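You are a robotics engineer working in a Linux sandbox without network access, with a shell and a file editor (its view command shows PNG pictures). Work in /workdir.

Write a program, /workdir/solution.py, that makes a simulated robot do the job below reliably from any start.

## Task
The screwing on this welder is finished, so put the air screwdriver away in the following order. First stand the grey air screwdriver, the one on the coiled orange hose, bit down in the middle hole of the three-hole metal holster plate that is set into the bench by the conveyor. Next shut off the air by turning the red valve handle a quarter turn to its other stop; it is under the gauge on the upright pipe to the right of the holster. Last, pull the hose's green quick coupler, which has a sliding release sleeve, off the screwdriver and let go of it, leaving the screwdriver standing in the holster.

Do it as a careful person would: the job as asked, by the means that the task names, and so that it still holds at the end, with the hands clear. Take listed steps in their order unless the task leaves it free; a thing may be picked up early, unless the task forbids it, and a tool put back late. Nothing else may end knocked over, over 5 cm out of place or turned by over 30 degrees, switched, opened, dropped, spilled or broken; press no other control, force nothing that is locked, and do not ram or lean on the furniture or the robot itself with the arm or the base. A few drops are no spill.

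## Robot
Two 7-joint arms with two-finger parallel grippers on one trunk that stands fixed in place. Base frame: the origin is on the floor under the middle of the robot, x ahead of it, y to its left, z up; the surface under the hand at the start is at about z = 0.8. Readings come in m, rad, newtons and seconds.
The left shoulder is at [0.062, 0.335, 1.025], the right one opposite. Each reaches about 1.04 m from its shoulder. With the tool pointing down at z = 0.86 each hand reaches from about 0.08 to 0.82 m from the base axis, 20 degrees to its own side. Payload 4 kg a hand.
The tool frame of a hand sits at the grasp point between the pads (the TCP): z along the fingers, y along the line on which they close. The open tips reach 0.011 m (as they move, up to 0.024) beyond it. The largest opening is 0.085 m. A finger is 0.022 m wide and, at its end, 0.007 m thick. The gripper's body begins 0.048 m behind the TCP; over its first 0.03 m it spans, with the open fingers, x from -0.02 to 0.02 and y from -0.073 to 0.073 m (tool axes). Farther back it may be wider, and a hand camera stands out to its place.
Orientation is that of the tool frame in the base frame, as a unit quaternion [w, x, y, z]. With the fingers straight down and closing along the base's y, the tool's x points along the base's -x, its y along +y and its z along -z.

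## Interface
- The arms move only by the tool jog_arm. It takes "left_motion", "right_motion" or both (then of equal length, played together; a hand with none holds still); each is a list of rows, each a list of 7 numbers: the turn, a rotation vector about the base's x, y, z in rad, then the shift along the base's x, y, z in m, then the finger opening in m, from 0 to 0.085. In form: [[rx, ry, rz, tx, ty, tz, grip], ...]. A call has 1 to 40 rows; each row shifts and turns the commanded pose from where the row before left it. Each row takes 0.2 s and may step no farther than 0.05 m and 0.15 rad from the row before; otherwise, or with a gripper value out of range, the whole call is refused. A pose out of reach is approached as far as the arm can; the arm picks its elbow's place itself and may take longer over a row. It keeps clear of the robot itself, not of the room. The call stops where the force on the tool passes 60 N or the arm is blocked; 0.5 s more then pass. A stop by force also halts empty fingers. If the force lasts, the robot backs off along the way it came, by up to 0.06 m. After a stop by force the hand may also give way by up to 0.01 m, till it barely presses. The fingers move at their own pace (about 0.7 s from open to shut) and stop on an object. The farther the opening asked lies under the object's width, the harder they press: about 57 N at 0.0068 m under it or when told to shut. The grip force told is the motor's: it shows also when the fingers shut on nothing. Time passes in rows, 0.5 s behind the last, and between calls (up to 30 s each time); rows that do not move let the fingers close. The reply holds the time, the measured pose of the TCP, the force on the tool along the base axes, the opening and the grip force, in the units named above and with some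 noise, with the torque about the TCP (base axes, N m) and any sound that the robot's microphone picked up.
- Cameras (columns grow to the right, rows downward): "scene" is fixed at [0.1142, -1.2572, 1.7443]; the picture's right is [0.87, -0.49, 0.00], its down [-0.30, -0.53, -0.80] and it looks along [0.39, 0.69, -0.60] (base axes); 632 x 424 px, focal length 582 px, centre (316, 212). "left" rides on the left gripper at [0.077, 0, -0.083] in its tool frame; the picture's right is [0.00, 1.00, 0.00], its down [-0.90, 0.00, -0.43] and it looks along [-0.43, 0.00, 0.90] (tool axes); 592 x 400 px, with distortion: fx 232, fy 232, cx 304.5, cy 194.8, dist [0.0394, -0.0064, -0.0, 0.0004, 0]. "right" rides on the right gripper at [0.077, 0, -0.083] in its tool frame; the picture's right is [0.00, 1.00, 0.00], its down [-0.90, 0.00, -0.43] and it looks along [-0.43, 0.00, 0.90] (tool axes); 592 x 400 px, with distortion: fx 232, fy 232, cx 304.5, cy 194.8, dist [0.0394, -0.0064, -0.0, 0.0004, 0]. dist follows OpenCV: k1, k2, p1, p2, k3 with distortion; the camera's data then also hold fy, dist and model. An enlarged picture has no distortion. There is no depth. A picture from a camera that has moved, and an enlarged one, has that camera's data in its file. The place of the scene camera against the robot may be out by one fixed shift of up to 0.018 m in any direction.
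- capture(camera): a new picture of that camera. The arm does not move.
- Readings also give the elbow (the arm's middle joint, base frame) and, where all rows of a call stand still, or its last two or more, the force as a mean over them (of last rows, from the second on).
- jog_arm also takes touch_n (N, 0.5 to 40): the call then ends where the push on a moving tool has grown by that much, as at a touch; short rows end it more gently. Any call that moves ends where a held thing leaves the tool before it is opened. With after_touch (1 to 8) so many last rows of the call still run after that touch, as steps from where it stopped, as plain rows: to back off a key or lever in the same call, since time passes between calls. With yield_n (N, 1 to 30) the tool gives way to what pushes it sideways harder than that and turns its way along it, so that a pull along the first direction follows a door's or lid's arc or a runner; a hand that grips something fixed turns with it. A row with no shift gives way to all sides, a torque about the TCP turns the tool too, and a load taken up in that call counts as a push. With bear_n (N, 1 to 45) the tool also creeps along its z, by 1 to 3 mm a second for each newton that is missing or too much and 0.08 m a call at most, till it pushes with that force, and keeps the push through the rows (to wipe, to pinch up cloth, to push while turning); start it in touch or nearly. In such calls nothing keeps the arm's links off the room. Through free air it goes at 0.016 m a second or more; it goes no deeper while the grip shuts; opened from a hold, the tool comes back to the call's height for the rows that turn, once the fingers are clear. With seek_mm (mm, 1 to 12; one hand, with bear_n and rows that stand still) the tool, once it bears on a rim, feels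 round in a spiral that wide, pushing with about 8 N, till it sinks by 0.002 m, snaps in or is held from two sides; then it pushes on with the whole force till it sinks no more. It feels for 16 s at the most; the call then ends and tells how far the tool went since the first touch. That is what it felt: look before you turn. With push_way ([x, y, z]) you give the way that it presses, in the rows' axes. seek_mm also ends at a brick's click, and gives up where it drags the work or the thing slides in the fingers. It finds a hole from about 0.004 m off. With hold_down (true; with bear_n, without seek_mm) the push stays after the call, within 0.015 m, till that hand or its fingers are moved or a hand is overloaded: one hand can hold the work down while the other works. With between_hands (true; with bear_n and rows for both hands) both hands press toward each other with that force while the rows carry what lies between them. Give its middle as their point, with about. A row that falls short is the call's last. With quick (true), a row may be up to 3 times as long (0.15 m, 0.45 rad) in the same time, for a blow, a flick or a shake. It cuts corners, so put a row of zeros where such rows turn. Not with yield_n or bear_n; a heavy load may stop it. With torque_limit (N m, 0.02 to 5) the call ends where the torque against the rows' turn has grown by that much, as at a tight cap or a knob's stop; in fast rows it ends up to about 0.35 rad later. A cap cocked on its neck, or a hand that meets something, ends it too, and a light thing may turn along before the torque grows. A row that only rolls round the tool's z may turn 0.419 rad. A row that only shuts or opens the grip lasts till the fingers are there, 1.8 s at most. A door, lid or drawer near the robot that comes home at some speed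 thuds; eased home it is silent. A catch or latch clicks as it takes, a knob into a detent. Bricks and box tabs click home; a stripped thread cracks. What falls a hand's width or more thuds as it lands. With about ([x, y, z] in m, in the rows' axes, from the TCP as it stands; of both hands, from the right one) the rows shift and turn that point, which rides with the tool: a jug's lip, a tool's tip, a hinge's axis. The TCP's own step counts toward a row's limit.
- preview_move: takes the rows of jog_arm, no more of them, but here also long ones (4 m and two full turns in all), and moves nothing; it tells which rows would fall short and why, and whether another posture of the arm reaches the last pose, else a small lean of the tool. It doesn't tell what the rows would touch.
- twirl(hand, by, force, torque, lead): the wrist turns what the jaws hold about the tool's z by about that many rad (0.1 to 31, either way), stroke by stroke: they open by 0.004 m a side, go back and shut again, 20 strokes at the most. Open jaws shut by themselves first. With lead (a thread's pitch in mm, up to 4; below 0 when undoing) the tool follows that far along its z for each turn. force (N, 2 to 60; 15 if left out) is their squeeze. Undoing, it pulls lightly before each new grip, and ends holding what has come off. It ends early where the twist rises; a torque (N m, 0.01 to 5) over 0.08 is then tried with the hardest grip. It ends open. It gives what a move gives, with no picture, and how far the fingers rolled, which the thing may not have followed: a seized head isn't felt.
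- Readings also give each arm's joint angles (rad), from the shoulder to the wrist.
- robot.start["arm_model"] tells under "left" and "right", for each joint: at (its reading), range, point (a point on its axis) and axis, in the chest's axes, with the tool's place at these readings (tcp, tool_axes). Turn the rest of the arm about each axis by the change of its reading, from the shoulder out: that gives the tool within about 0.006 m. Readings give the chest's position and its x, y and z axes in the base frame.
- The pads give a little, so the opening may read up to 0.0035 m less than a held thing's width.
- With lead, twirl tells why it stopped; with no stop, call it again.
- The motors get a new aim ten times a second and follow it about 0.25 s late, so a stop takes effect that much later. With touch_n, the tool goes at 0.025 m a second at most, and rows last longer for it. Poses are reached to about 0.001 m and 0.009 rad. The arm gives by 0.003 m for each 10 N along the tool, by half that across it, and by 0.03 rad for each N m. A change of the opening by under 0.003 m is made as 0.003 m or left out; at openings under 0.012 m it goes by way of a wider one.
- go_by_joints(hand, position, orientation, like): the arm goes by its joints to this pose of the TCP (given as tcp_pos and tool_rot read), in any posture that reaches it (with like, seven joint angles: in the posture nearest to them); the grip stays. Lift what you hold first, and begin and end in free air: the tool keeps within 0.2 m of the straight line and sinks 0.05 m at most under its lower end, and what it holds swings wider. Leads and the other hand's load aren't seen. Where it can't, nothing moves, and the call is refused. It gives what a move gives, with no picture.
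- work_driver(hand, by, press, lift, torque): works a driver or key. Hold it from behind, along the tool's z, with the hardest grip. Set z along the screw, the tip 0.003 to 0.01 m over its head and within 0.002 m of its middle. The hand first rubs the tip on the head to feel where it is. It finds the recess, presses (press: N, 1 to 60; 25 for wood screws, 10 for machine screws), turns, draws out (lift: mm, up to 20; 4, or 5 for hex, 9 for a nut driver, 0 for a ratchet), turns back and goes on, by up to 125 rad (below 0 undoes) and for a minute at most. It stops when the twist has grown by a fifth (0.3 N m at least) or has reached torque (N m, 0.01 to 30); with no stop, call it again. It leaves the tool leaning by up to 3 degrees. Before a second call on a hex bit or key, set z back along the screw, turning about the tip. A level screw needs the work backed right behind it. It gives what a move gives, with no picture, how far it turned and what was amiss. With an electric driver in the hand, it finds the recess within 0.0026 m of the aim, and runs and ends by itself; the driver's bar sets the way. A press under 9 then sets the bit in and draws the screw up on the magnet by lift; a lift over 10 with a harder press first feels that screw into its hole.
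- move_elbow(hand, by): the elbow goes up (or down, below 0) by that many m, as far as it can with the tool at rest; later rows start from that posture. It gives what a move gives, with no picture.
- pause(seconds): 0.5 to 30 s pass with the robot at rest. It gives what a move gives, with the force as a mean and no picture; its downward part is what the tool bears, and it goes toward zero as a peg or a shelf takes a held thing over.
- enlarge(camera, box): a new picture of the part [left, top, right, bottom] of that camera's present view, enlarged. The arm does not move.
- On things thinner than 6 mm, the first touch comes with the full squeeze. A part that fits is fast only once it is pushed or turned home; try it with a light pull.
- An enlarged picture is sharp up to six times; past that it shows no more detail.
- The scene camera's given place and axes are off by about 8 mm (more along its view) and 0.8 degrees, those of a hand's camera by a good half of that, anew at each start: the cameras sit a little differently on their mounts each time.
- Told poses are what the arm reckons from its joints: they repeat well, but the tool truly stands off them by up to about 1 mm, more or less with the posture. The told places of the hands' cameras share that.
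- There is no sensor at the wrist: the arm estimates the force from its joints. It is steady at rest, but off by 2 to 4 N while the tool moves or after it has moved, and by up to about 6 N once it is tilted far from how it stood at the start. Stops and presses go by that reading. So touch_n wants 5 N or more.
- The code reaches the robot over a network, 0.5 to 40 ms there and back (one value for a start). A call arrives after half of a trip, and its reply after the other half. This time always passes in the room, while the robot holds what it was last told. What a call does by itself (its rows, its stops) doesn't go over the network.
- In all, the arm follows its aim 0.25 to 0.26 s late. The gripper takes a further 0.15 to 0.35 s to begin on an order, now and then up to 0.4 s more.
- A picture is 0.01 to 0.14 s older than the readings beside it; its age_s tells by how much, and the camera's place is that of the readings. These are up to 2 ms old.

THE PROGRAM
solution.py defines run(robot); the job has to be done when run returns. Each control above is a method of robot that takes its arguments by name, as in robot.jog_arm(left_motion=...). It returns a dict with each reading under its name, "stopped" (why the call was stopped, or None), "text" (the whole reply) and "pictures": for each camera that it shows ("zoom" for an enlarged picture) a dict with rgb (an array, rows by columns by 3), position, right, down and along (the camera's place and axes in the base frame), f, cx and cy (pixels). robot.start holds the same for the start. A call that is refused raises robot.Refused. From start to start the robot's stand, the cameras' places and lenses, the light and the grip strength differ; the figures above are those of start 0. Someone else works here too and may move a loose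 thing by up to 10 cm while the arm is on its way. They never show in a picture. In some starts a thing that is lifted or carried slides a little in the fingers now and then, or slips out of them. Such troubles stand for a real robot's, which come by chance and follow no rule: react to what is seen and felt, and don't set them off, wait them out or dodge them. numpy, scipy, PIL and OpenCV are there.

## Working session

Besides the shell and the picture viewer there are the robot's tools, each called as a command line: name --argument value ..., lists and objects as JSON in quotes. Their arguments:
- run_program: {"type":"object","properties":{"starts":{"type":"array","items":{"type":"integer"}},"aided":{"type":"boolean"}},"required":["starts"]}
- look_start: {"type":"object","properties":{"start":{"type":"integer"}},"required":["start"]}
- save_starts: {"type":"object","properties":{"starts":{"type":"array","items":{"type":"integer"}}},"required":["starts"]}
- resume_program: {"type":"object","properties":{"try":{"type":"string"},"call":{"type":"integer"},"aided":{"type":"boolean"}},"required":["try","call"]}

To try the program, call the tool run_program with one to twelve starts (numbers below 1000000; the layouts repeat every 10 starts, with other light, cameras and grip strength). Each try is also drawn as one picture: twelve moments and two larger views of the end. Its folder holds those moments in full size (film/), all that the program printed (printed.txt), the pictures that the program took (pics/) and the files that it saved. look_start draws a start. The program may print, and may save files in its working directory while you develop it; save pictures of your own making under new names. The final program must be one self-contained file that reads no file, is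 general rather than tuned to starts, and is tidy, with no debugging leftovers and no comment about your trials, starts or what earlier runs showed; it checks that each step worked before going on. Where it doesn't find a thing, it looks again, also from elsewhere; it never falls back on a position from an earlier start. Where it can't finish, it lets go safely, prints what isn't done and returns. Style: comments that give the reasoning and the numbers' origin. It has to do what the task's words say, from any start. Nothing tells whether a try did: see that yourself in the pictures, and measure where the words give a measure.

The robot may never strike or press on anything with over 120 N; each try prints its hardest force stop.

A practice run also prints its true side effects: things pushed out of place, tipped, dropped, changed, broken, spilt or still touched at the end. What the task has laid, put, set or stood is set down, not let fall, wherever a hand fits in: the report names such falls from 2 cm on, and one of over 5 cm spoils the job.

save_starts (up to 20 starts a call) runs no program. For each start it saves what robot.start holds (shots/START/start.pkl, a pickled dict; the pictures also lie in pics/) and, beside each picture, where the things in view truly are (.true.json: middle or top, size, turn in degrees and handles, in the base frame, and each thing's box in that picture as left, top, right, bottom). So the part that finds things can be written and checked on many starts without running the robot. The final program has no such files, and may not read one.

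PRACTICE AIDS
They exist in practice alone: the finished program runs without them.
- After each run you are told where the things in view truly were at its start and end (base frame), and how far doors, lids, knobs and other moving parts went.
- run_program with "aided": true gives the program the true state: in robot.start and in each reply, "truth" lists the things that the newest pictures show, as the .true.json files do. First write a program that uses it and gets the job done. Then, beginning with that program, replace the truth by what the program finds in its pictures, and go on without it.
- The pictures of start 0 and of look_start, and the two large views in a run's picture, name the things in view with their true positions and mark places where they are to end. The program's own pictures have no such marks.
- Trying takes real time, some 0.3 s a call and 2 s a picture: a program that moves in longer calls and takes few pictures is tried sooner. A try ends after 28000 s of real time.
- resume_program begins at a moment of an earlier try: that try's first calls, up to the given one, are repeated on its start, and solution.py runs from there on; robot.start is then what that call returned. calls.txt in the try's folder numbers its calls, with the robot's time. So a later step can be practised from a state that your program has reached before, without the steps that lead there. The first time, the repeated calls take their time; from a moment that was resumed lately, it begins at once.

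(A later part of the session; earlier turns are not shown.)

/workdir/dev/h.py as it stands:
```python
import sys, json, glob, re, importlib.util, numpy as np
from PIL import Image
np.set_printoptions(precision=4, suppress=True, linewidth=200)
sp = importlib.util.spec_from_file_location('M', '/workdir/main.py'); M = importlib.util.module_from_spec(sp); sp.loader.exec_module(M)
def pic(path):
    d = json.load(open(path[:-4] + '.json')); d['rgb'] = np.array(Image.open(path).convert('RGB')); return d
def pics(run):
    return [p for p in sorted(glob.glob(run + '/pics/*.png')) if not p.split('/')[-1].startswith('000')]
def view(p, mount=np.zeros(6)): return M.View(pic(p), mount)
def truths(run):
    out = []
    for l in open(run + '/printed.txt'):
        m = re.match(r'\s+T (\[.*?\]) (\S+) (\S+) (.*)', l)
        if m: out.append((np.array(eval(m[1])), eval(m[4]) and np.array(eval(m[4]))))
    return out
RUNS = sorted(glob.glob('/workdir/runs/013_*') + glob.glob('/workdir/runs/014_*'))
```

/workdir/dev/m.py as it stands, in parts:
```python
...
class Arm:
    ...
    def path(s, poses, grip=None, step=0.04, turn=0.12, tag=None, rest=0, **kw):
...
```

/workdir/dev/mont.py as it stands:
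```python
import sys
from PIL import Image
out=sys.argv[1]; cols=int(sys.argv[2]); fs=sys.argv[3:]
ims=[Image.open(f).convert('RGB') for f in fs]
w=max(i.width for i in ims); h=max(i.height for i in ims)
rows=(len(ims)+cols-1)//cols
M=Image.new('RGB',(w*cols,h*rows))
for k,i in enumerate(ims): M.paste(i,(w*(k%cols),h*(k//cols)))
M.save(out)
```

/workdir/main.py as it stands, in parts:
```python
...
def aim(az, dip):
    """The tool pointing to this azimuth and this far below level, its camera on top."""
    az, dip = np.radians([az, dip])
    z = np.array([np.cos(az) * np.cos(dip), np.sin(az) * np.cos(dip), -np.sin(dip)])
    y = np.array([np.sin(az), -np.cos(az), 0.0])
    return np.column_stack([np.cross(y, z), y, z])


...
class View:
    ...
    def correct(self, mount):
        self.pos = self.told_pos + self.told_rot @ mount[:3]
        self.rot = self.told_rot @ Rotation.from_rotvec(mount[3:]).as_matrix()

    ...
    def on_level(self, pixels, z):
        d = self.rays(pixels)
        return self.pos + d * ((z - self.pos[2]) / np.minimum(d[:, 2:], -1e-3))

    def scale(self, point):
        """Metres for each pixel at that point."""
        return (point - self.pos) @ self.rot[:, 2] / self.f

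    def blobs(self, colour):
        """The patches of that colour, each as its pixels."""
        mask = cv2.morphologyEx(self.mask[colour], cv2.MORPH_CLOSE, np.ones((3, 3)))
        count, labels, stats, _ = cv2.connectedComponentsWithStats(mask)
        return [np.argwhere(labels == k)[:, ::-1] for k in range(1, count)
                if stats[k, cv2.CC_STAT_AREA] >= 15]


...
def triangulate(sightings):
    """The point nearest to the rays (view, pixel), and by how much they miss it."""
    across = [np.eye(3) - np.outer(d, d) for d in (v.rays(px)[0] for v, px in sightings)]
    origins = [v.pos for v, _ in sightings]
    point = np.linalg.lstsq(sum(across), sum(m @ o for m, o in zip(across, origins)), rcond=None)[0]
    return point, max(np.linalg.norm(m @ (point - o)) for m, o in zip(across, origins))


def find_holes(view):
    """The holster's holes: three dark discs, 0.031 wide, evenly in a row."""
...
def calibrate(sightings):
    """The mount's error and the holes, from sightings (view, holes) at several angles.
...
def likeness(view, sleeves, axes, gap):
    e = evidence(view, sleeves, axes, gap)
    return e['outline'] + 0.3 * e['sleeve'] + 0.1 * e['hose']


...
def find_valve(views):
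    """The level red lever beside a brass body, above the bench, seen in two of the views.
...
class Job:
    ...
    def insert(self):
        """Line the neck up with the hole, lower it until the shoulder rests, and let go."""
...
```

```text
truly, at the start (base frame, m): air screwdriver middle [0.74, -0.081, 0.819], turned 23.0 degrees; red air valve middle [0.586, -0.603, 0.94], turned to 90.0 degrees (shut 0.0, open 90.0); green quick coupler middle [0.787, -0.18, 0.818], turned 23.0 degrees; first spare panel arc force wire connector middle [0.277, -0.535, 1.054], turned -136.0 degrees; first spare panel meter twisted wires middle [0.29, -0.61, 1.044]; first spare panel arc force twisted wires middle [0.265, -0.55, 1.018]; first spare panel lamp wire connector middle [0.26, -0.488, 1.009], turned -117.0 degrees; first spare panel lamp twisted wires middle [0.257, -0.522, 1.002]; first spare panel meter wire connector middle [0.367, -0.687, 1.06], turned 164.0 degrees; first spare panel current twisted wires middle [0.231, -0.566, 1.015]; first spare panel current wire connector middle [0.227, -0.602, 1.022], turned -109.0 degrees; first spare panel arc force knob middle [0.264, -0.582, 0.96], turned to 0.0 degrees (shut -135.0, open 135.0); bare chassis fan rotor middle [0.434, -0.526, 0.923], turned to -0.0 degrees (shut 0.0, open 360.0); first spare panel current knob middle [0.197, -0.582, 0.96], turned to 0.0 degrees (shut -135.0, open 135.0); front panel middle [0.23, -0.562, 0.905], turned -90.0 degrees; bare chassis middle [0.428, -0.66, 0.91], turned -90.0 degrees
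truly, at the end (base frame, m): air screwdriver middle [0.621, -0.397, 0.835], turned 95.0 degrees; driver holster top [0.62, -0.395, 0.755], turned -90.0 degrees; red air valve middle [0.586, -0.65, 0.987], turned to -0.0 degrees (shut 0.0, open 90.0); green quick coupler middle [0.767, -0.135, 0.813], turned -17.0 degrees; first spare panel arc force wire connector middle [0.277, -0.535, 1.054], turned -136.0 degrees; first spare panel lamp wire connector middle [0.26, -0.488, 1.009], turned -117.0 degrees; first spare panel lamp twisted wires middle [0.257, -0.522, 1.002]; first spare panel arc force twisted wires middle [0.265, -0.55, 1.018]; first spare panel meter twisted wires middle [0.29, -0.61, 1.044]; bare chassis fan rotor middle [0.434, -0.526, 0.923], turned to -0.0 degrees (shut 0.0, open 360.0); first spare panel current twisted wires middle [0.231, -0.566, 1.015]; gauge needle middle [0.587, -0.654, 1.092], turned to -0.0 degrees (shut 0.0, open 163.0); first spare panel current wire connector middle [0.227, -0.602, 1.022], turned -109.0 degrees; first spare panel meter wire connector middle [0.367, -0.687, 1.06], turned 164.0 degrees; first spare panel arc force knob middle [0.264, -0.582, 0.96], turned to 0.0 degrees (shut -135.0, open 135.0); driver direction switch middle [0.623, -0.37, 0.89], turned to 0.0 degrees (shut 0.0, open 90.0)
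truly, parts that move: red air valve turns from 0 (shut) to 90 (open) degrees: 90 at the start, -0 to 90 on the way, -0 at the end; first spare panel arc force knob turns from -135 (shut) to 135 (open) degrees: 0 at the start, 0 to 0 on the way, 0 at the end; bare chassis fan rotor turns from 0 (shut) to 360 (open) degrees: -0 at the start, -0 to -0 on the way, -0 at the end; first spare panel current knob turns from -135 (shut) to 135 (open) degrees: 0 at the start, 0 to 0 on the way, 0 at the end; gauge needle turns from 0 (shut) to 163 (open) degrees: 162 at the start, -0 to 162 on the way, -0 at the end; bare chassis breaker toggle turns from -25 (shut) to 25 (open) degrees: -25 at the start, -25 to -25 on the way, -25 at the end; right pallet stop turns from 0 (shut) to 175 (open) degrees: -0 at the start, -0 to -0 on the way, -0 at the end; coupler sleeve slides from 0 (shut) to 4 (open) mm: -0 at the start, -0 to 4 on the way, -0 at the end
Done: finding the holster and the valve.
Done: standing the screwdriver in the holster.
Done: shutting off the air.
Done: pulling off the coupler.

start 208: the program ran to its end; ended at 196 s after 97 calls; force stops 0; side effects: none; picture: runs/022_start208/film.png
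truly, at the start (base frame, m): air screwdriver middle [0.74, -0.131, 0.819], turned 23.0 degrees; driver holster top [0.62, -0.445, 0.755], turned -90.0 degrees; red air valve middle [0.586, -0.653, 0.94], turned to 90.0 degrees (shut 0.0, open 90.0); green quick coupler middle [0.787, -0.23, 0.818], turned 23.0 degrees; first spare panel arc force wire connector middle [0.277, -0.585, 1.054], turned -136.0 degrees; first spare panel lamp wire connector middle [0.26, -0.538, 1.009], turned -117.0 degrees; first spare panel lamp twisted wires middle [0.257, -0.572, 1.002]; first spare panel arc force twisted wires middle [0.265, -0.6, 1.018]; first spare panel current twisted wires middle [0.231, -0.616, 1.015]; first spare panel meter twisted wires middle [0.29, -0.66, 1.044]; first spare panel current wire connector middle [0.227, -0.652, 1.022], turned -109.0 degrees; first spare panel arc force knob middle [0.264, -0.632, 0.96], turned to 0.0 degrees (shut -135.0, open 135.0); first spare panel current knob middle [0.197, -0.632, 0.96], turned to 0.0 degrees (shut -135.0, open 135.0); bare chassis fan rotor middle [0.434, -0.576, 0.923], turned to -0.0 degrees (shut 0.0, open 360.0); front panel middle [0.23, -0.612, 0.905], turned -90.0 degrees; bare chassis breaker toggle middle [0.435, -0.551, 0.838], turned to -25.0 degrees (shut -25.0, open 25.0)
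truly, at the end (base frame, m): air screwdriver middle [0.621, -0.447, 0.835], turned 94.0 degrees; driver holster top [0.62, -0.445, 0.755], turned -90.0 degrees; red air valve middle [0.586, -0.7, 0.987], turned to -0.0 degrees (shut 0.0, open 90.0); green quick coupler middle [0.772, -0.183, 0.813], turned -19.0 degrees; first spare panel arc force wire connector middle [0.277, -0.585, 1.054], turned -136.0 degrees; first spare panel lamp wire connector middle [0.26, -0.538, 1.009], turned -117.0 degrees; first spare panel lamp twisted wires middle [0.257, -0.572, 1.002]; first spare panel arc force twisted wires middle [0.265, -0.6, 1.018]; bare chassis fan rotor middle [0.434, -0.576, 0.923], turned to -0.0 degrees (shut 0.0, open 360.0); first spare panel meter twisted wires middle [0.29, -0.66, 1.044]; brass nut middle [0.54, 0.38, 0.807], turned -80.0 degrees; hex bolt middle [0.56, 0.375, 0.808], turned -74.0 degrees; first spare panel current twisted wires middle [0.231, -0.616, 1.015]; hex bolt middle [0.545, 0.395, 0.808], turned -109.0 degrees; red bolt tray middle [0.569, 0.388, 0.811], turned -91.0 degrees; hex bolt middle [0.58, 0.396, 0.808], turned 155.0 degrees
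truly, parts that move: red air valve turns from 0 (shut) to 90 (open) degrees: 90 at the start, -0 to 90 on the way, -0 at the end; first spare panel arc force knob turns from -135 (shut) to 135 (open) degrees: 0 at the start, 0 to 0 on the way, 0 at the end; first spare panel current knob turns from -135 (shut) to 135 (open) degrees: 0 at the start, 0 to 0 on the way, 0 at the end; bare chassis fan rotor turns from 0 (shut) to 360 (open) degrees: -0 at the start, -0 to -0 on the way, -0 at the end; bare chassis breaker toggle turns from -25 (shut) to 25 (open) degrees: -25 at the start, -25 to -25 on the way, -25 at the end; right pallet stop turns from 0 (shut) to 175 (open) degrees: -0 at the start, -0 to -0 on the way, -0 at the end; coupler sleeve slides from 0 (shut) to 4 (open) mm: -0 at the start, -0 to 4 on the way, -0 at the end; driver direction switch turns from 0 (shut) to 90 (open) degrees: 0 at the start, 0 to 0 on the way, 0 at the end
Done: finding the holster and the valve.
Done: standing the screwdriver in the holster.
Done: shutting off the air.
Done: pulling off the coupler.

start 209: the program ran to its end; ended at 192 s after 94 calls; force stops 0; side effects: none; picture: runs/022_start209/film.png
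truly, at the start (base frame, m): air screwdriver middle [0.74, -0.081, 0.819], turned 23.0 degrees; red air valve middle [0.586, -0.603, 0.94], turned to 90.0 degrees (shut 0.0, open 90.0); green quick coupler middle [0.787, -0.18, 0.818], turned 23.0 degrees; first spare panel arc force wire connector middle [0.277, -0.535, 1.054], turned -136.0 degrees; first spare panel lamp wire connector middle [0.26, -0.488, 1.009], turned -117.0 degrees; first spare panel lamp twisted wires middle [0.257, -0.522, 1.002]; first spare panel arc force twisted wires middle [0.265, -0.55, 1.018]; first spare panel current twisted wires middle [0.231, -0.566, 1.015]; first spare panel meter twisted wires middle [0.29, -0.61, 1.044]; first spare panel current wire connector middle [0.227, -0.602, 1.022], turned -109.0 degrees; first spare panel arc force knob middle [0.264, -0.582, 0.96], turned to 0.0 degrees (shut -135.0, open 135.0); first spare panel current knob middle [0.197, -0.582, 0.96], turned to 0.0 degrees (shut -135.0, open 135.0); bare chassis fan rotor middle [0.434, -0.526, 0.923], turned to -0.0 degrees (shut 0.0, open 360.0); first spare panel meter wire connector middle [0.367, -0.687, 1.06], turned 164.0 degrees; front panel middle [0.23, -0.562, 0.905], turned -90.0 degrees; bare chassis breaker toggle middle [0.435, -0.501, 0.838], turned to -25.0 degrees (shut -25.0, open 25.0)
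truly, at the end (base frame, m): air screwdriver middle [0.62, -0.396, 0.835], turned 89.0 degrees; driver holster top [0.62, -0.395, 0.755], turned -90.0 degrees; red air valve middle [0.586, -0.65, 0.987], turned to -0.0 degrees (shut 0.0, open 90.0); green quick coupler middle [0.762, -0.137, 0.813], turned -15.0 degrees; first spare panel arc force wire connector middle [0.277, -0.535, 1.054], turned -136.0 degrees; first spare panel lamp wire connector middle [0.26, -0.488, 1.009], turned -117.0 degrees; first spare panel lamp twisted wires middle [0.257, -0.522, 1.002]; first spare panel arc force twisted wires middle [0.265, -0.55, 1.018]; first spare panel meter twisted wires middle [0.29, -0.61, 1.044]; bare chassis fan rotor middle [0.434, -0.526, 0.923], turned to -0.0 degrees (shut 0.0, open 360.0); first spare panel current twisted wires middle [0.231, -0.566, 1.015]; gauge needle middle [0.587, -0.654, 1.092], turned to -0.0 degrees (shut 0.0, open 163.0); first spare panel current wire connector middle [0.227, -0.602, 1.022], turned -109.0 degrees; first spare panel meter wire connector middle [0.367, -0.687, 1.06], turned 164.0 degrees; first spare panel arc force knob middle [0.264, -0.582, 0.96], turned to 0.0 degrees (shut -135.0, open 135.0); driver direction switch middle [0.625, -0.369, 0.89], turned to 0.0 degrees (shut 0.0, open 90.0)
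truly, parts that move: red air valve turns from 0 (shut) to 90 (open) degrees: 90 at the start, -0 to 90 on the way, -0 at the end; first spare panel arc force knob turns from -135 (shut) to 135 (open) degrees: 0 at the start, 0 to 0 on the way, 0 at the end; first spare panel current knob turns from -135 (shut) to 135 (open) degrees: 0 at the start, 0 to 0 on the way, 0 at the end; bare chassis fan rotor turns from 0 (shut) to 360 (open) degrees: -0 at the start, -0 to -0 on the way, -0 at the end; bare chassis breaker toggle turns from -25 (shut) to 25 (open) degrees: -25 at the start, -25 to -25 on the way, -25 at the end; gauge needle turns from 0 (shut) to 163 (open) degrees: 162 at the start, -0 to 162 on the way, -0 at the end; right pallet stop turns from 0 (shut) to 175 (open) degrees: -0 at the start, -0 to -0 on the way, -0 at the end; coupler sleeve slides from 0 (shut) to 4 (open) mm: -0 at the start, -0 to 4 on the way, -0 at the end
Done: finding the holster and the valve.
Done: standing the screwdriver in the holster.
Done: shutting off the air.
Done: pulling off the coupler.

start 210: the program ran to its end; ended at 196 s after 95 calls; force stops 0; side effects: none; picture: runs/022_start210/film.png
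truly, at the start (base frame, m): air screwdriver middle [0.74, -0.181, 0.819], turned 23.0 degrees; driver holster top [0.62, -0.495, 0.755], turned -90.0 degrees; red air valve middle [0.586, -0.703, 0.94], turned to 90.0 degrees (shut 0.0, open 90.0); green quick coupler middle [0.787, -0.28, 0.818], turned 23.0 degrees; first spare panel lamp wire connector middle [0.26, -0.588, 1.009], turned -117.0 degrees; first spare panel arc force wire connector middle [0.277, -0.635, 1.054], turned -136.0 degrees; first spare panel lamp twisted wires middle [0.257, -0.622, 1.002]; first spare panel arc force twisted wires middle [0.265, -0.65, 1.018]; first spare panel current twisted wires middle [0.231, -0.666, 1.015]; current twisted wires middle [0.82, -0.128, 1.015]; first spare panel meter twisted wires middle [0.29, -0.71, 1.044]; current knob middle [0.787, -0.146, 0.96], turned to 0.0 degrees (shut -135.0, open 135.0); current wire connector middle [0.819, -0.164, 1.022], turned -105.0 degrees; lamp wire connector middle [0.845, -0.048, 1.009], turned -113.0 degrees; lamp twisted wires middle [0.843, -0.082, 1.002]; bare chassis fan rotor middle [0.434, -0.626, 0.923], turned to -0.0 degrees (shut 0.0, open 360.0)
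truly, at the end (base frame, m): air screwdriver middle [0.622, -0.497, 0.835], turned 118.0 degrees; driver holster top [0.62, -0.495, 0.755], turned -90.0 degrees; red air valve middle [0.586, -0.75, 0.987], turned to -0.0 degrees (shut 0.0, open 90.0); green quick coupler middle [0.768, -0.235, 0.813], turned -17.0 degrees; brass nut middle [0.54, 0.33, 0.807], turned -80.0 degrees; hex bolt middle [0.545, 0.345, 0.808], turned -109.0 degrees; hex bolt middle [0.56, 0.325, 0.808], turned -74.0 degrees; red bolt tray middle [0.569, 0.338, 0.811], turned -91.0 degrees; hex bolt middle [0.58, 0.346, 0.808], turned 155.0 degrees; brass nut middle [0.569, 0.353, 0.807], turned 172.0 degrees; hex bolt middle [0.595, 0.335, 0.808], turned 149.0 degrees; spade terminal middle [0.607, 0.263, 0.803], turned 135.0 degrees; driver direction switch middle [0.613, -0.472, 0.89], turned to 0.0 degrees (shut 0.0, open 90.0); bare chassis fan rotor middle [0.434, -0.626, 0.923], turned to -0.0 degrees (shut 0.0, open 360.0); sleeved lead connector middle [0.611, 0.189, 0.803], turned 163.0 degrees; fan rotor middle [0.806, 0.173, 0.923], turned to -0.0 degrees (shut 0.0, open 360.0)
truly, parts that move: red air valve turns from 0 (shut) to 90 (open) degrees: 90 at the start, -0 to 90 on the way, -0 at the end; current knob turns from -135 (shut) to 135 (open) degrees: 0 at the start, 0 to 0 on the way, 0 at the end; bare chassis fan rotor turns from 0 (shut) to 360 (open) degrees: -0 at the start, -0 to -0 on the way, -0 at the end; fan rotor turns from 0 (shut) to 360 (open) degrees: -0 at the start, -0 to -0 on the way, -0 at the end; bare chassis breaker toggle turns from -25 (shut) to 25 (open) degrees: -25 at the start, -25 to -25 on the way, -25 at the end; right pallet stop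 turns from 0 (shut) to 175 (open) degrees: -0 at the start, -0 to -0 on the way, -0 at the end; driver direction switch turns from 0 (shut) to 90 (open) degrees: 0 at the start, 0 to 0 on the way, 0 at the end; coupler sleeve slides from 0 (shut) to 4 (open) mm: -0 at the start, -0 to 4 on the way, -0 at the end
Done: finding the holster and the valve.
Done: standing the screwdriver in the holster.
Done: shutting off the air.
Done: pulling off the coupler.

start 211: the program ran to its end; ended at 195 s after 95 calls; force stops 0; side effects: none; picture: runs/022_start211/film.png
truly, at the start (base frame, m): air screwdriver middle [0.74, -0.081, 0.819], turned 23.0 degrees; red air valve middle [0.586, -0.603, 0.94], turned to 90.0 degrees (shut 0.0, open 90.0); green quick coupler middle [0.788, -0.18, 0.818], turned 23.0 degrees; first spare panel arc force wire connector middle [0.278, -0.535, 1.054], turned -136.0 degrees; first spare panel lamp wire connector middle [0.26, -0.488, 1.009], turned -117.0 degrees; first spare panel arc force twisted wires middle [0.265, -0.549, 1.018]; first spare panel lamp twisted wires middle [0.257, -0.522, 1.002]; first spare panel meter twisted wires middle [0.29, -0.61, 1.044]; first spare panel current twisted wires middle [0.231, -0.566, 1.015]; bare chassis fan rotor middle [0.434, -0.526, 0.923], turned to -0.0 degrees (shut 0.0, open 360.0); first spare panel meter wire connector middle [0.367, -0.687, 1.06], turned 164.0 degrees; first spare panel arc force knob middle [0.264, -0.582, 0.96], turned to 0.0 degrees (shut -135.0, open 135.0); first spare panel current knob middle [0.197, -0.582, 0.96], turned to 0.0 degrees (shut -135.0, open 135.0); bare chassis breaker toggle middle [0.435, -0.501,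 0.838], turned to -25.0 degrees (shut -25.0, open 25.0); bare chassis middle [0.428, -0.66, 0.91], turned -90.0 degrees; front panel middle [0.23, -0.562, 0.905], turned -90.0 degrees
truly, at the end (base frame, m): air screwdriver middle [0.621, -0.397, 0.835], turned 98.0 degrees; driver holster top [0.62, -0.395, 0.755], turned -90.0 degrees; red air valve middle [0.586, -0.65, 0.987], turned to -0.0 degrees (shut 0.0, open 90.0); green quick coupler middle [0.768, -0.142, 0.813], turned -16.0 degrees; first spare panel arc force wire connector middle [0.278, -0.535, 1.054], turned -136.0 degrees; first spare panel lamp twisted wires middle [0.257, -0.522, 1.002]; first spare panel arc force twisted wires middle [0.265, -0.549, 1.018]; first spare panel meter twisted wires middle [0.29, -0.61, 1.044]; bare chassis fan rotor middle [0.434, -0.526, 0.923], turned to -0.0 degrees (shut 0.0, open 360.0); first spare panel current twisted wires middle [0.231, -0.566, 1.015]; gauge needle middle [0.588, -0.654, 1.092], turned to -0.0 degrees (shut 0.0, open 163.0); first spare panel meter wire connector middle [0.367, -0.687, 1.06], turned 164.0 degrees; first spare panel arc force knob middle [0.264, -0.582, 0.96], turned to 0.0 degrees (shut -135.0, open 135.0); driver direction switch middle [0.621, -0.37, 0.89], turned to 0.0 degrees (shut 0.0, open 90.0); sleeved lead connector middle [0.611, 0.289, 0.803], turned 163.0 degrees; hex bolt middle [0.56, 0.425, 0.808], turned -74.0 degrees
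truly, parts that move: red air valve turns from 0 (shut) to 90 (open) degrees: 90 at the start, -0 to 90 on the way, -0 at the end; bare chassis fan rotor turns from 0 (shut) to 360 (open) degrees: -0 at the start, -0 to -0 on the way, -0 at the end; first spare panel arc force knob turns from -135 (shut) to 135 (open) degrees: 0 at the start, 0 to 0 on the way, 0 at the end; first spare panel current knob turns from -135 (shut) to 135 (open) degrees: 0 at the start, 0 to 0 on the way, 0 at the end; bare chassis breaker toggle turns from -25 (shut) to 25 (open) degrees: -25 at the start, -25 to -25 on the way, -25 at the end; fan rotor turns from 0 (shut) to 360 (open) degrees: -0 at the start, -0 to -0 on the way, -0 at the end; gauge needle turns from 0 (shut) to 163 (open) degrees: 162 at the start, -0 to 162 on the way, -0 at the end; right pallet stop turns from 0 (shut) to 175 (open) degrees: -0 at the start, -0 to -0 on the way, -0 at the end
Done: finding the holster and the valve.
Done: standing the screwdriver in the holster.
Done: shutting off the air.
Done: pulling off the coupler.

start 212: the program ran to its end; ended at 194 s after 96 calls; force stops 0; side effects: none; picture: runs/022_start212/film.png
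truly, at the start (base frame, m): air screwdriver middle [0.74, -0.131, 0.819], turned 23.0 degrees; driver holster top [0.62, -0.445, 0.755], turned -90.0 degrees; red air valve middle [0.586, -0.653, 0.94], turned to 90.0 degrees (shut 0.0, open 90.0); green quick coupler middle [0.787, -0.23, 0.818], turned 23.0 degrees; bare chassis fan rotor middle [0.434, -0.576, 0.923], turned to -0.0 degrees (shut 0.0, open 360.0); first spare panel lamp twisted wires middle [0.257, -0.572, 1.002]; first spare panel arc force twisted wires middle [0.265, -0.6, 1.018]; first spare panel meter twisted wires middle [0.29, -0.66, 1.044]; first spare panel current twisted wires middle [0.231, -0.616, 1.015]; first spare panel arc force knob middle [0.264, -0.632, 0.96], turned to 0.0 degrees (shut -135.0, open 135.0); first spare panel current wire connector middle [0.227, -0.652, 1.022], turned -109.0 degrees; bare chassis breaker toggle middle [0.435, -0.551, 0.838], turned to -25.0 degrees (shut -25.0, open 25.0); bare chassis middle [0.428, -0.71, 0.91], turned -90.0 degrees; first spare panel current knob middle [0.197, -0.632, 0.96], turned to 0.0 degrees (shut -135.0, open 135.0); front panel middle [0.23, -0.612, 0.905], turned -90.0 degrees; connector housing middle [0.578, -0.27, 0.808], turned -25.0 degrees
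truly, at the end (base frame, m): air screwdriver middle [0.622, -0.446, 0.835], turned 122.0 degrees; driver holster top [0.62, -0.445, 0.755], turned -90.0 degrees; red air valve middle [0.586, -0.7, 0.987], turned to -0.0 degrees (shut 0.0, open 90.0); green quick coupler middle [0.766, -0.185, 0.813], turned -16.0 degrees; first spare panel lamp twisted wires middle [0.257, -0.572, 1.002]; first spare panel arc force twisted wires middle [0.265, -0.6, 1.018]; bare chassis fan rotor middle [0.434, -0.576, 0.923], turned to -0.0 degrees (shut 0.0, open 360.0); first spare panel meter twisted wires middle [0.29, -0.66, 1.044]; brass nut middle [0.54, 0.38, 0.807], turned -80.0 degrees; hex bolt middle [0.56, 0.375, 0.808], turned -74.0 degrees; first spare panel current twisted wires middle [0.231, -0.616, 1.015]; hex bolt middle [0.545, 0.395, 0.808], turned -109.0 degrees; driver direction switch middle [0.611, -0.422, 0.89], turned to 0.0 degrees (shut 0.0, open 90.0); red bolt tray middle [0.569, 0.388, 0.811], turned -91.0 degrees; hex bolt middle [0.58, 0.396, 0.808], turned 155.0 degrees; hex bolt middle [0.595, 0.385, 0.808], turned 149.0 degrees
truly, parts that move: red air valve turns from 0 (shut) to 90 (open) degrees: 90 at the start, -0 to 90 on the way, -0 at the end; bare chassis fan rotor turns from 0 (shut) to 360 (open) degrees: -0 at the start, -0 to -0 on the way, -0 at the end; first spare panel arc force knob turns from -135 (shut) to 135 (open) degrees: 0 at the start, 0 to 0 on the way, 0 at the end; bare chassis breaker toggle turns from -25 (shut) to 25 (open) degrees: -25 at the start, -25 to -25 on the way, -25 at the end; first spare panel current knob turns from -135 (shut) to 135 (open) degrees: 0 at the start, 0 to 0 on the way, 0 at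 the end; gauge needle turns from 0 (shut) to 163 (open) degrees: 162 at the start, -0 to 162 on the way, -0 at the end; right pallet stop turns from 0 (shut) to 175 (open) degrees: -0 at the start, -0 to -0 on the way, -0 at the end; driver direction switch turns from 0 (shut) to 90 (open) degrees: 0 at the start, 0 to 0 on the way, 0 at the end
Done: finding the holster and the valve.
Done: standing the screwdriver in the holster.
Done: shutting off the air.
Done: pulling off the coupler.
```

```bash
cd /workdir; python3 - <<'E'
from PIL import Image, ImageDraw
import glob
o=Image.new('RGB',(1280,1080))
for k,d in enumerate(sorted(glob.glob('runs/022_*'))):
    f=sorted(glob.glob(d+'/film/*'))
    if k==0: print(f)
    im=Image.open(f[-1]).convert('RGB'); W,H=im.size
    im=im.crop((int(W*.42),int(H*.25),int(W*.82),int(H*.92))).resize((320,360))
    ImageDraw.Draw(im).text((4,4),d[-3:],fill='yellow'); o.paste(im,(320*(k%4),360*(k//4)))
o.save('/tmp/ends.png')
E
cut -c1-130 runs/022_start204/calls.txt | sed -n 28,64p; cmp main.py solution.py && cmp solution.py runs/022_start204/solution.py && echo same
```

```text
['runs/022_start201/film/00_0s.png', 'runs/022_start201/film/01_16s.png', 'runs/022_start201/film/02_27s.png', 'runs/022_start201/film/03_42s.png', 'runs/022_start201/film/04_62s.png', 'runs/022_start201/film/05_76s.png', 'runs/022_start201/film/06_96s.png', 'runs/022_start201/film/07_112s.png', 'runs/022_start201/film/08_136s.png', 'runs/022_start201/film/09_153s.png', 'runs/022_start201/film/10_172s.png', 'runs/022_start201/film/11_184s.png']
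28 46.9 s enlarge
29 50.8 s jog_arm
30 50.8 s capture
31 50.8 s enlarge
32 52.7 s jog_arm
33 55.6 s jog_arm
34 55.6 s capture
35 57.6 s jog_arm
36 59.5 s jog_arm
37 65.8 s jog_arm
38 65.8 s capture
39 65.9 s enlarge
40 68.2 s jog_arm
41 68.2 s capture
42 68.2 s enlarge
43 70.3 s jog_arm
44 70.3 s capture
45 70.3 s enlarge
46 72.4 s jog_arm
47 77.8 s jog_arm
48 83.0 s jog_arm
49 84.5 s jog_arm
50 85.8 s jog_arm
51 85.8 s capture
52 85.8 s enlarge
53 89.2 s jog_arm
54 95.7 s go_by_joints
55 101.0 s go_by_joints
56 102.3 s jog_arm
57 102.3 s capture
58 102.4 s enlarge
59 104.5 s jog_arm
60 109.4 s jog_arm
61 110.9 s jog_arm
62 115.2 s jog_arm
63 116.6 s jog_arm
64 117.3 s jog_arm
same
```

View /tmp/ends.png

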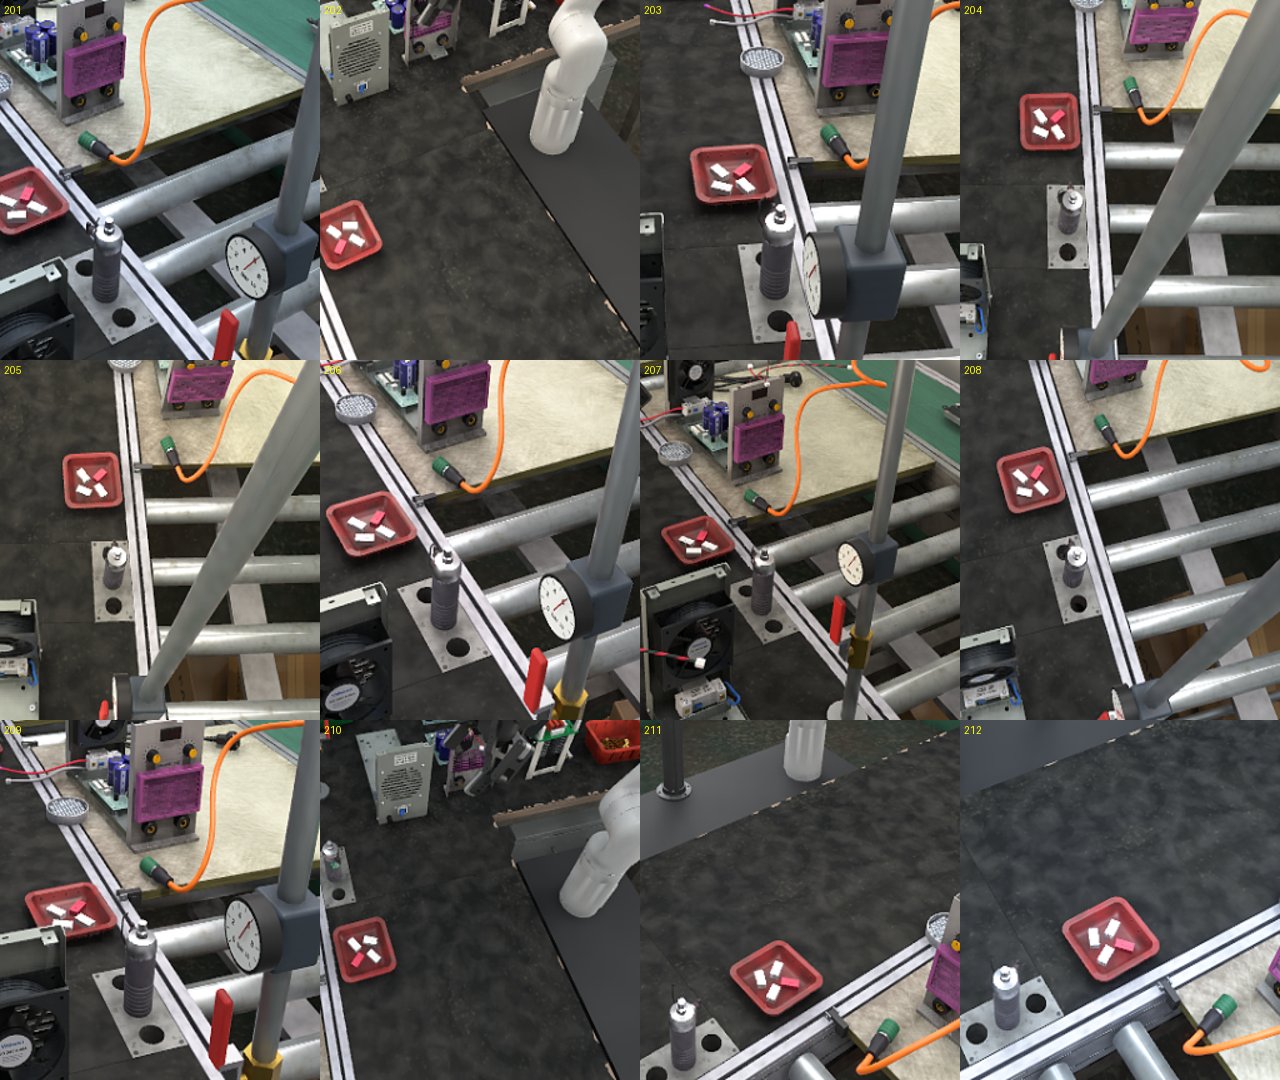

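```bash
cd /workdir; python3 - <<'E'
from PIL import Image, ImageDraw
import glob
o=Image.new('RGB',(1332,1200))
for k,d in enumerate(sorted(glob.glob('runs/022_*'))):
    f=sorted(glob.glob(d+'/pics/*_right.png'))
    im=Image.open(f[-1]).convert('RGB').resize((444,300))
    ImageDraw.Draw(im).text((4,4),d[-3:],fill='yellow'); o.paste(im,(444*(k%3),300*(k//3)))
o.save('/tmp/ends.png')
E
cut -c1-130 runs/022_start204/calls.txt | sed -n 1,28p | awk '{printf "%s:%s ", $1, $4}'; echo; ls runs/022_start204/pics | grep png | head -24 | tr '\n' ' '; for d in runs/022*; do echo -n "$(grep -c enlarge $d/calls.txt) "; done
```

```text
1:jog_arm 2:go_by_joints 3:jog_arm 4:go_by_joints 5:jog_arm 6:capture 7:enlarge 8:jog_arm 9:capture 10:enlarge 11:jog_arm 12:capture 13:enlarge 14:jog_arm 15:capture 16:enlarge 17:jog_arm 18:capture 19:jog_arm 20:capture 21:jog_arm 22:capture 23:jog_arm 24:capture 25:enlarge 26:jog_arm 27:capture 28:enlarge 
000_left.png 000_right.png 000_scene.png 008_right.png 009_zoom.png 011_right.png 012_zoom.png 015_right.png 016_zoom.png 018_right.png 019_zoom.png 022_right.png 024_right.png 026_right.png 029_right.png 030_zoom.png 032_right.png 033_zoom.png 036_right.png 037_zoom.png 040_right.png 046_right.png 047_zoom.png 049_right.png 14 13 13 15 14 13 14 15 14 14 14 14 
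```

View /tmp/ends.png

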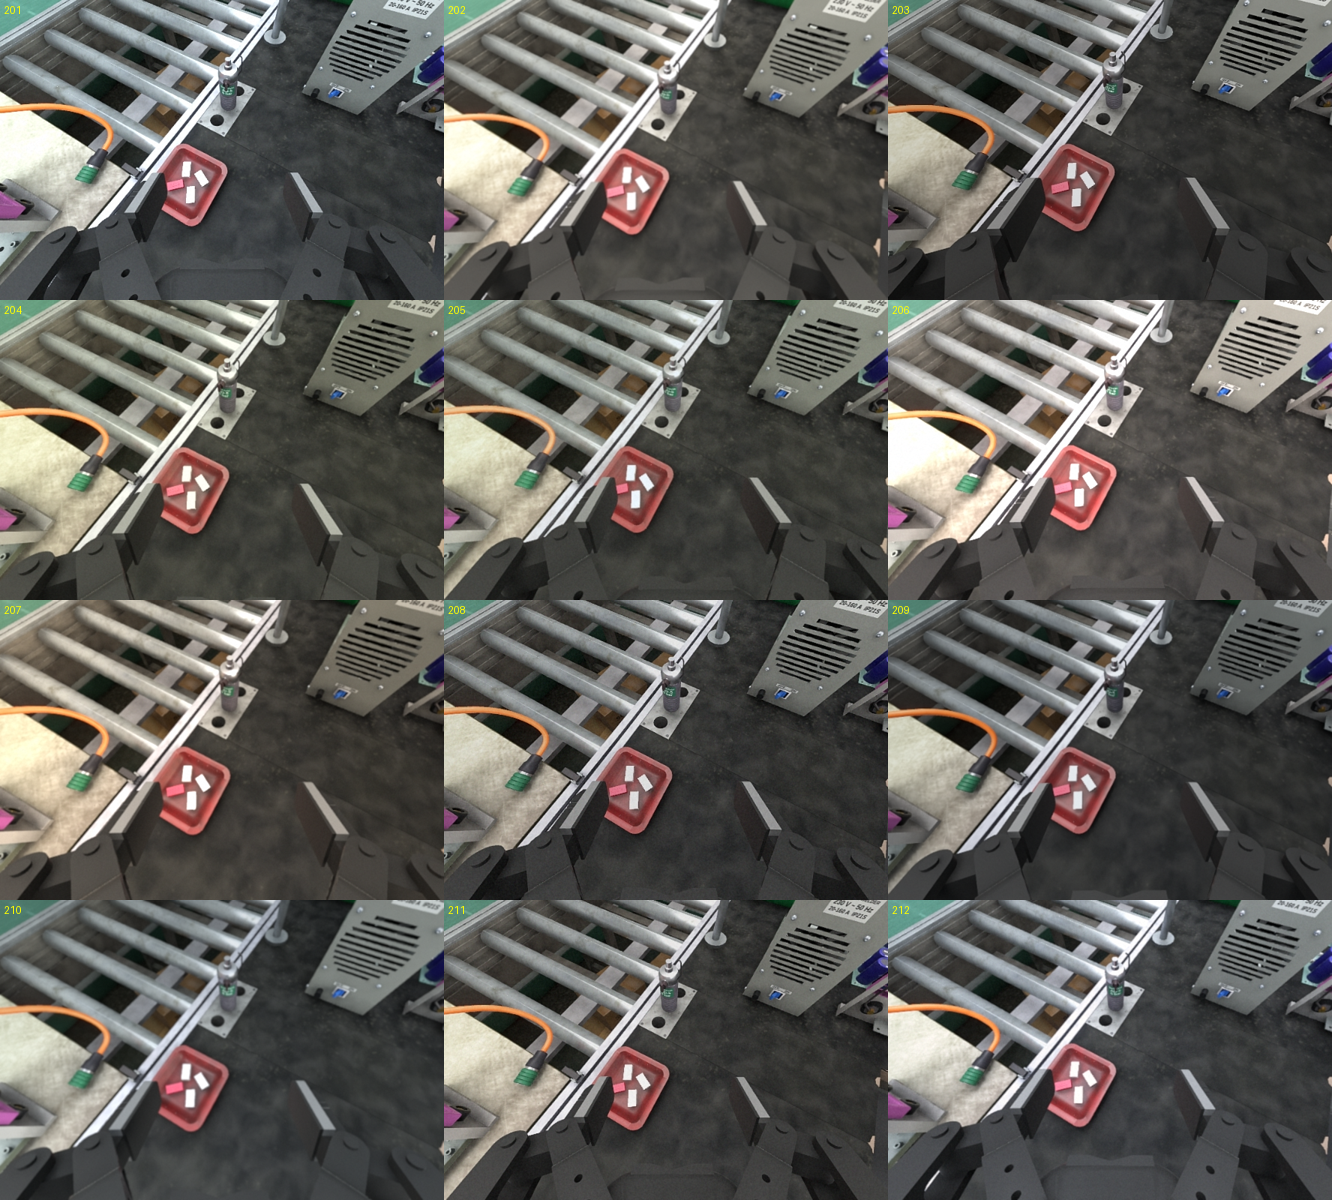

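```bash
cd /workdir; cat > dev/t204.py <<'E'
import sys; sys.path.insert(0,'dev')
from h import *
def survey(run):
    P = pics(run)
    views = [view(p) for p in P[0:8:2]]; S = []
    for p in P[1:8:2]:
        v = view(p); f = M.find_holes(v)
        if f is not None: S.append((v, f))
    mount, holes = M.calibrate(S)
    for v in views: v.correct(mount)
    return mount, holes, views, P, len(S)
def spot_scores(v):
    axes = np.array([M.aim(az, dip)[:, 2] for dip in range(0, 91, 10) for az in range(0, 360, 3)])
    heights = M.BENCH + np.maximum(M.BODY_RADIUS, -M.NECK_END * axes[:, 2:]); out = []
    for blob in v.blobs('green'):
        sl = v.on_level(blob.mean(0), heights); size = np.sqrt(len(blob)) * v.scale(sl[0])
        if 0.008 < size < 0.08:
            sc = M.likeness(v, sl, axes, 0.004); out.append((round(float(sc.max()), 2), round(float(size), 3), sl[0][:2].round(2).tolist()))
    return sorted(out)[::-1][:3]
if __name__ == '__main__':
  for run in sorted(glob.glob('runs/022*')):
    mount, holes, views, P, n = survey(run)
    fv = M.find_valve(views)
    print(run[-3:], n, holes[1], fv and M.triangulate(fv[0])[0], spot_scores(view(P[8], mount))[:2])
    if run.endswith('204'):
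        for p in P[8:12]: print('    ', p[-14:], spot_scores(view(p, mount)))
E
python3 dev/t204.py; python3 dev/mont.py /tmp/m.png 2 runs/022_start204/pics/{008,011,015,018,022,026}_right.png
```

```text
201 4 [ 0.6228 -0.3947  0.8003] [ 0.5815 -0.5904  0.9369] [(0.88, 0.026, [0.78, -0.16]), (0.64, 0.04, [0.72, -0.99])]
202 4 [ 0.6237 -0.4469  0.7988] [ 0.5824 -0.6478  0.9319] [(0.82, 0.022, [0.78, -0.22]), (0.51, 0.029, [0.99, -0.81])]
203 4 [ 0.6232 -0.4939  0.8014] [ 0.5811 -0.6914  0.9365] [(0.92, 0.025, [0.78, -0.26]), (0.59, 0.016, [0.77, -0.2])]
204 4 [ 0.6249 -0.3936  0.8008] None [(0.86, 0.024, [0.78, -0.16]), (0.56, 0.023, [0.71, -0.98])]
     /022_right.png [(0.86, 0.024, [0.78, -0.16]), (0.56, 0.023, [0.71, -0.98]), (0.53, 0.017, [1.0, -0.21])]
     /024_right.png [(0.92, 0.025, [0.78, -0.16]), (0.59, 0.012, [0.76, -0.1])]
     /026_right.png [(0.84, 0.026, [0.78, -0.16]), (0.63, 0.046, [0.74, -1.01]), (0.54, 0.014, [0.76, -0.09])]
     /029_right.png [(0.85, 0.024, [0.78, -0.16]), (0.62, 0.028, [0.71, -0.98]), (0.57, 0.01, [0.76, -0.1])]
205 4 [ 0.6227 -0.4466  0.7987] [ 0.5817 -0.6476  0.9316] [(0.88, 0.024, [0.78, -0.21]), (0.57, 0.013, [0.76, -0.15])]
206 4 [ 0.6239 -0.4953  0.8001] [ 0.5821 -0.6942  0.9342] [(0.83, 0.023, [0.78, -0.26]), (0.57, 0.033, [0.99, -0.85])]
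207 4 [ 0.6263 -0.395   0.8008] [ 0.5841 -0.5953  0.9351] [(0.81, 0.022, [0.78, -0.16]), (0.55, 0.032, [0.99, -0.31])]
208 4 [ 0.6269 -0.4458  0.8005] [ 0.5845 -0.6445  0.9352] [(0.91, 0.025, [0.79, -0.21]), (0.57, 0.016, [0.77, -0.15])]
209 4 [ 0.6225 -0.3946  0.7997] [ 0.5807 -0.591   0.936 ] [(0.82, 0.024, [0.78, -0.16]), (0.57, 0.031, [0.71, -0.98])]
210 4 [ 0.624  -0.494   0.8009] [ 0.5831 -0.6936  0.9351] [(0.85, 0.024, [0.78, -0.26]), (0.57, 0.016, [1.0, -0.3])]
211 4 [ 0.6232 -0.3973  0.7988] [ 0.5821 -0.5935  0.9352] [(0.87, 0.025, [0.78, -0.17]), (0.64, 0.036, [0.71, -0.99])]
212 4 [ 0.6227 -0.444   0.7999] [ 0.5815 -0.6421  0.9356] [(0.86, 0.024, [0.78, -0.21]), (0.57, 0.021, [1.0, -0.25])]
```

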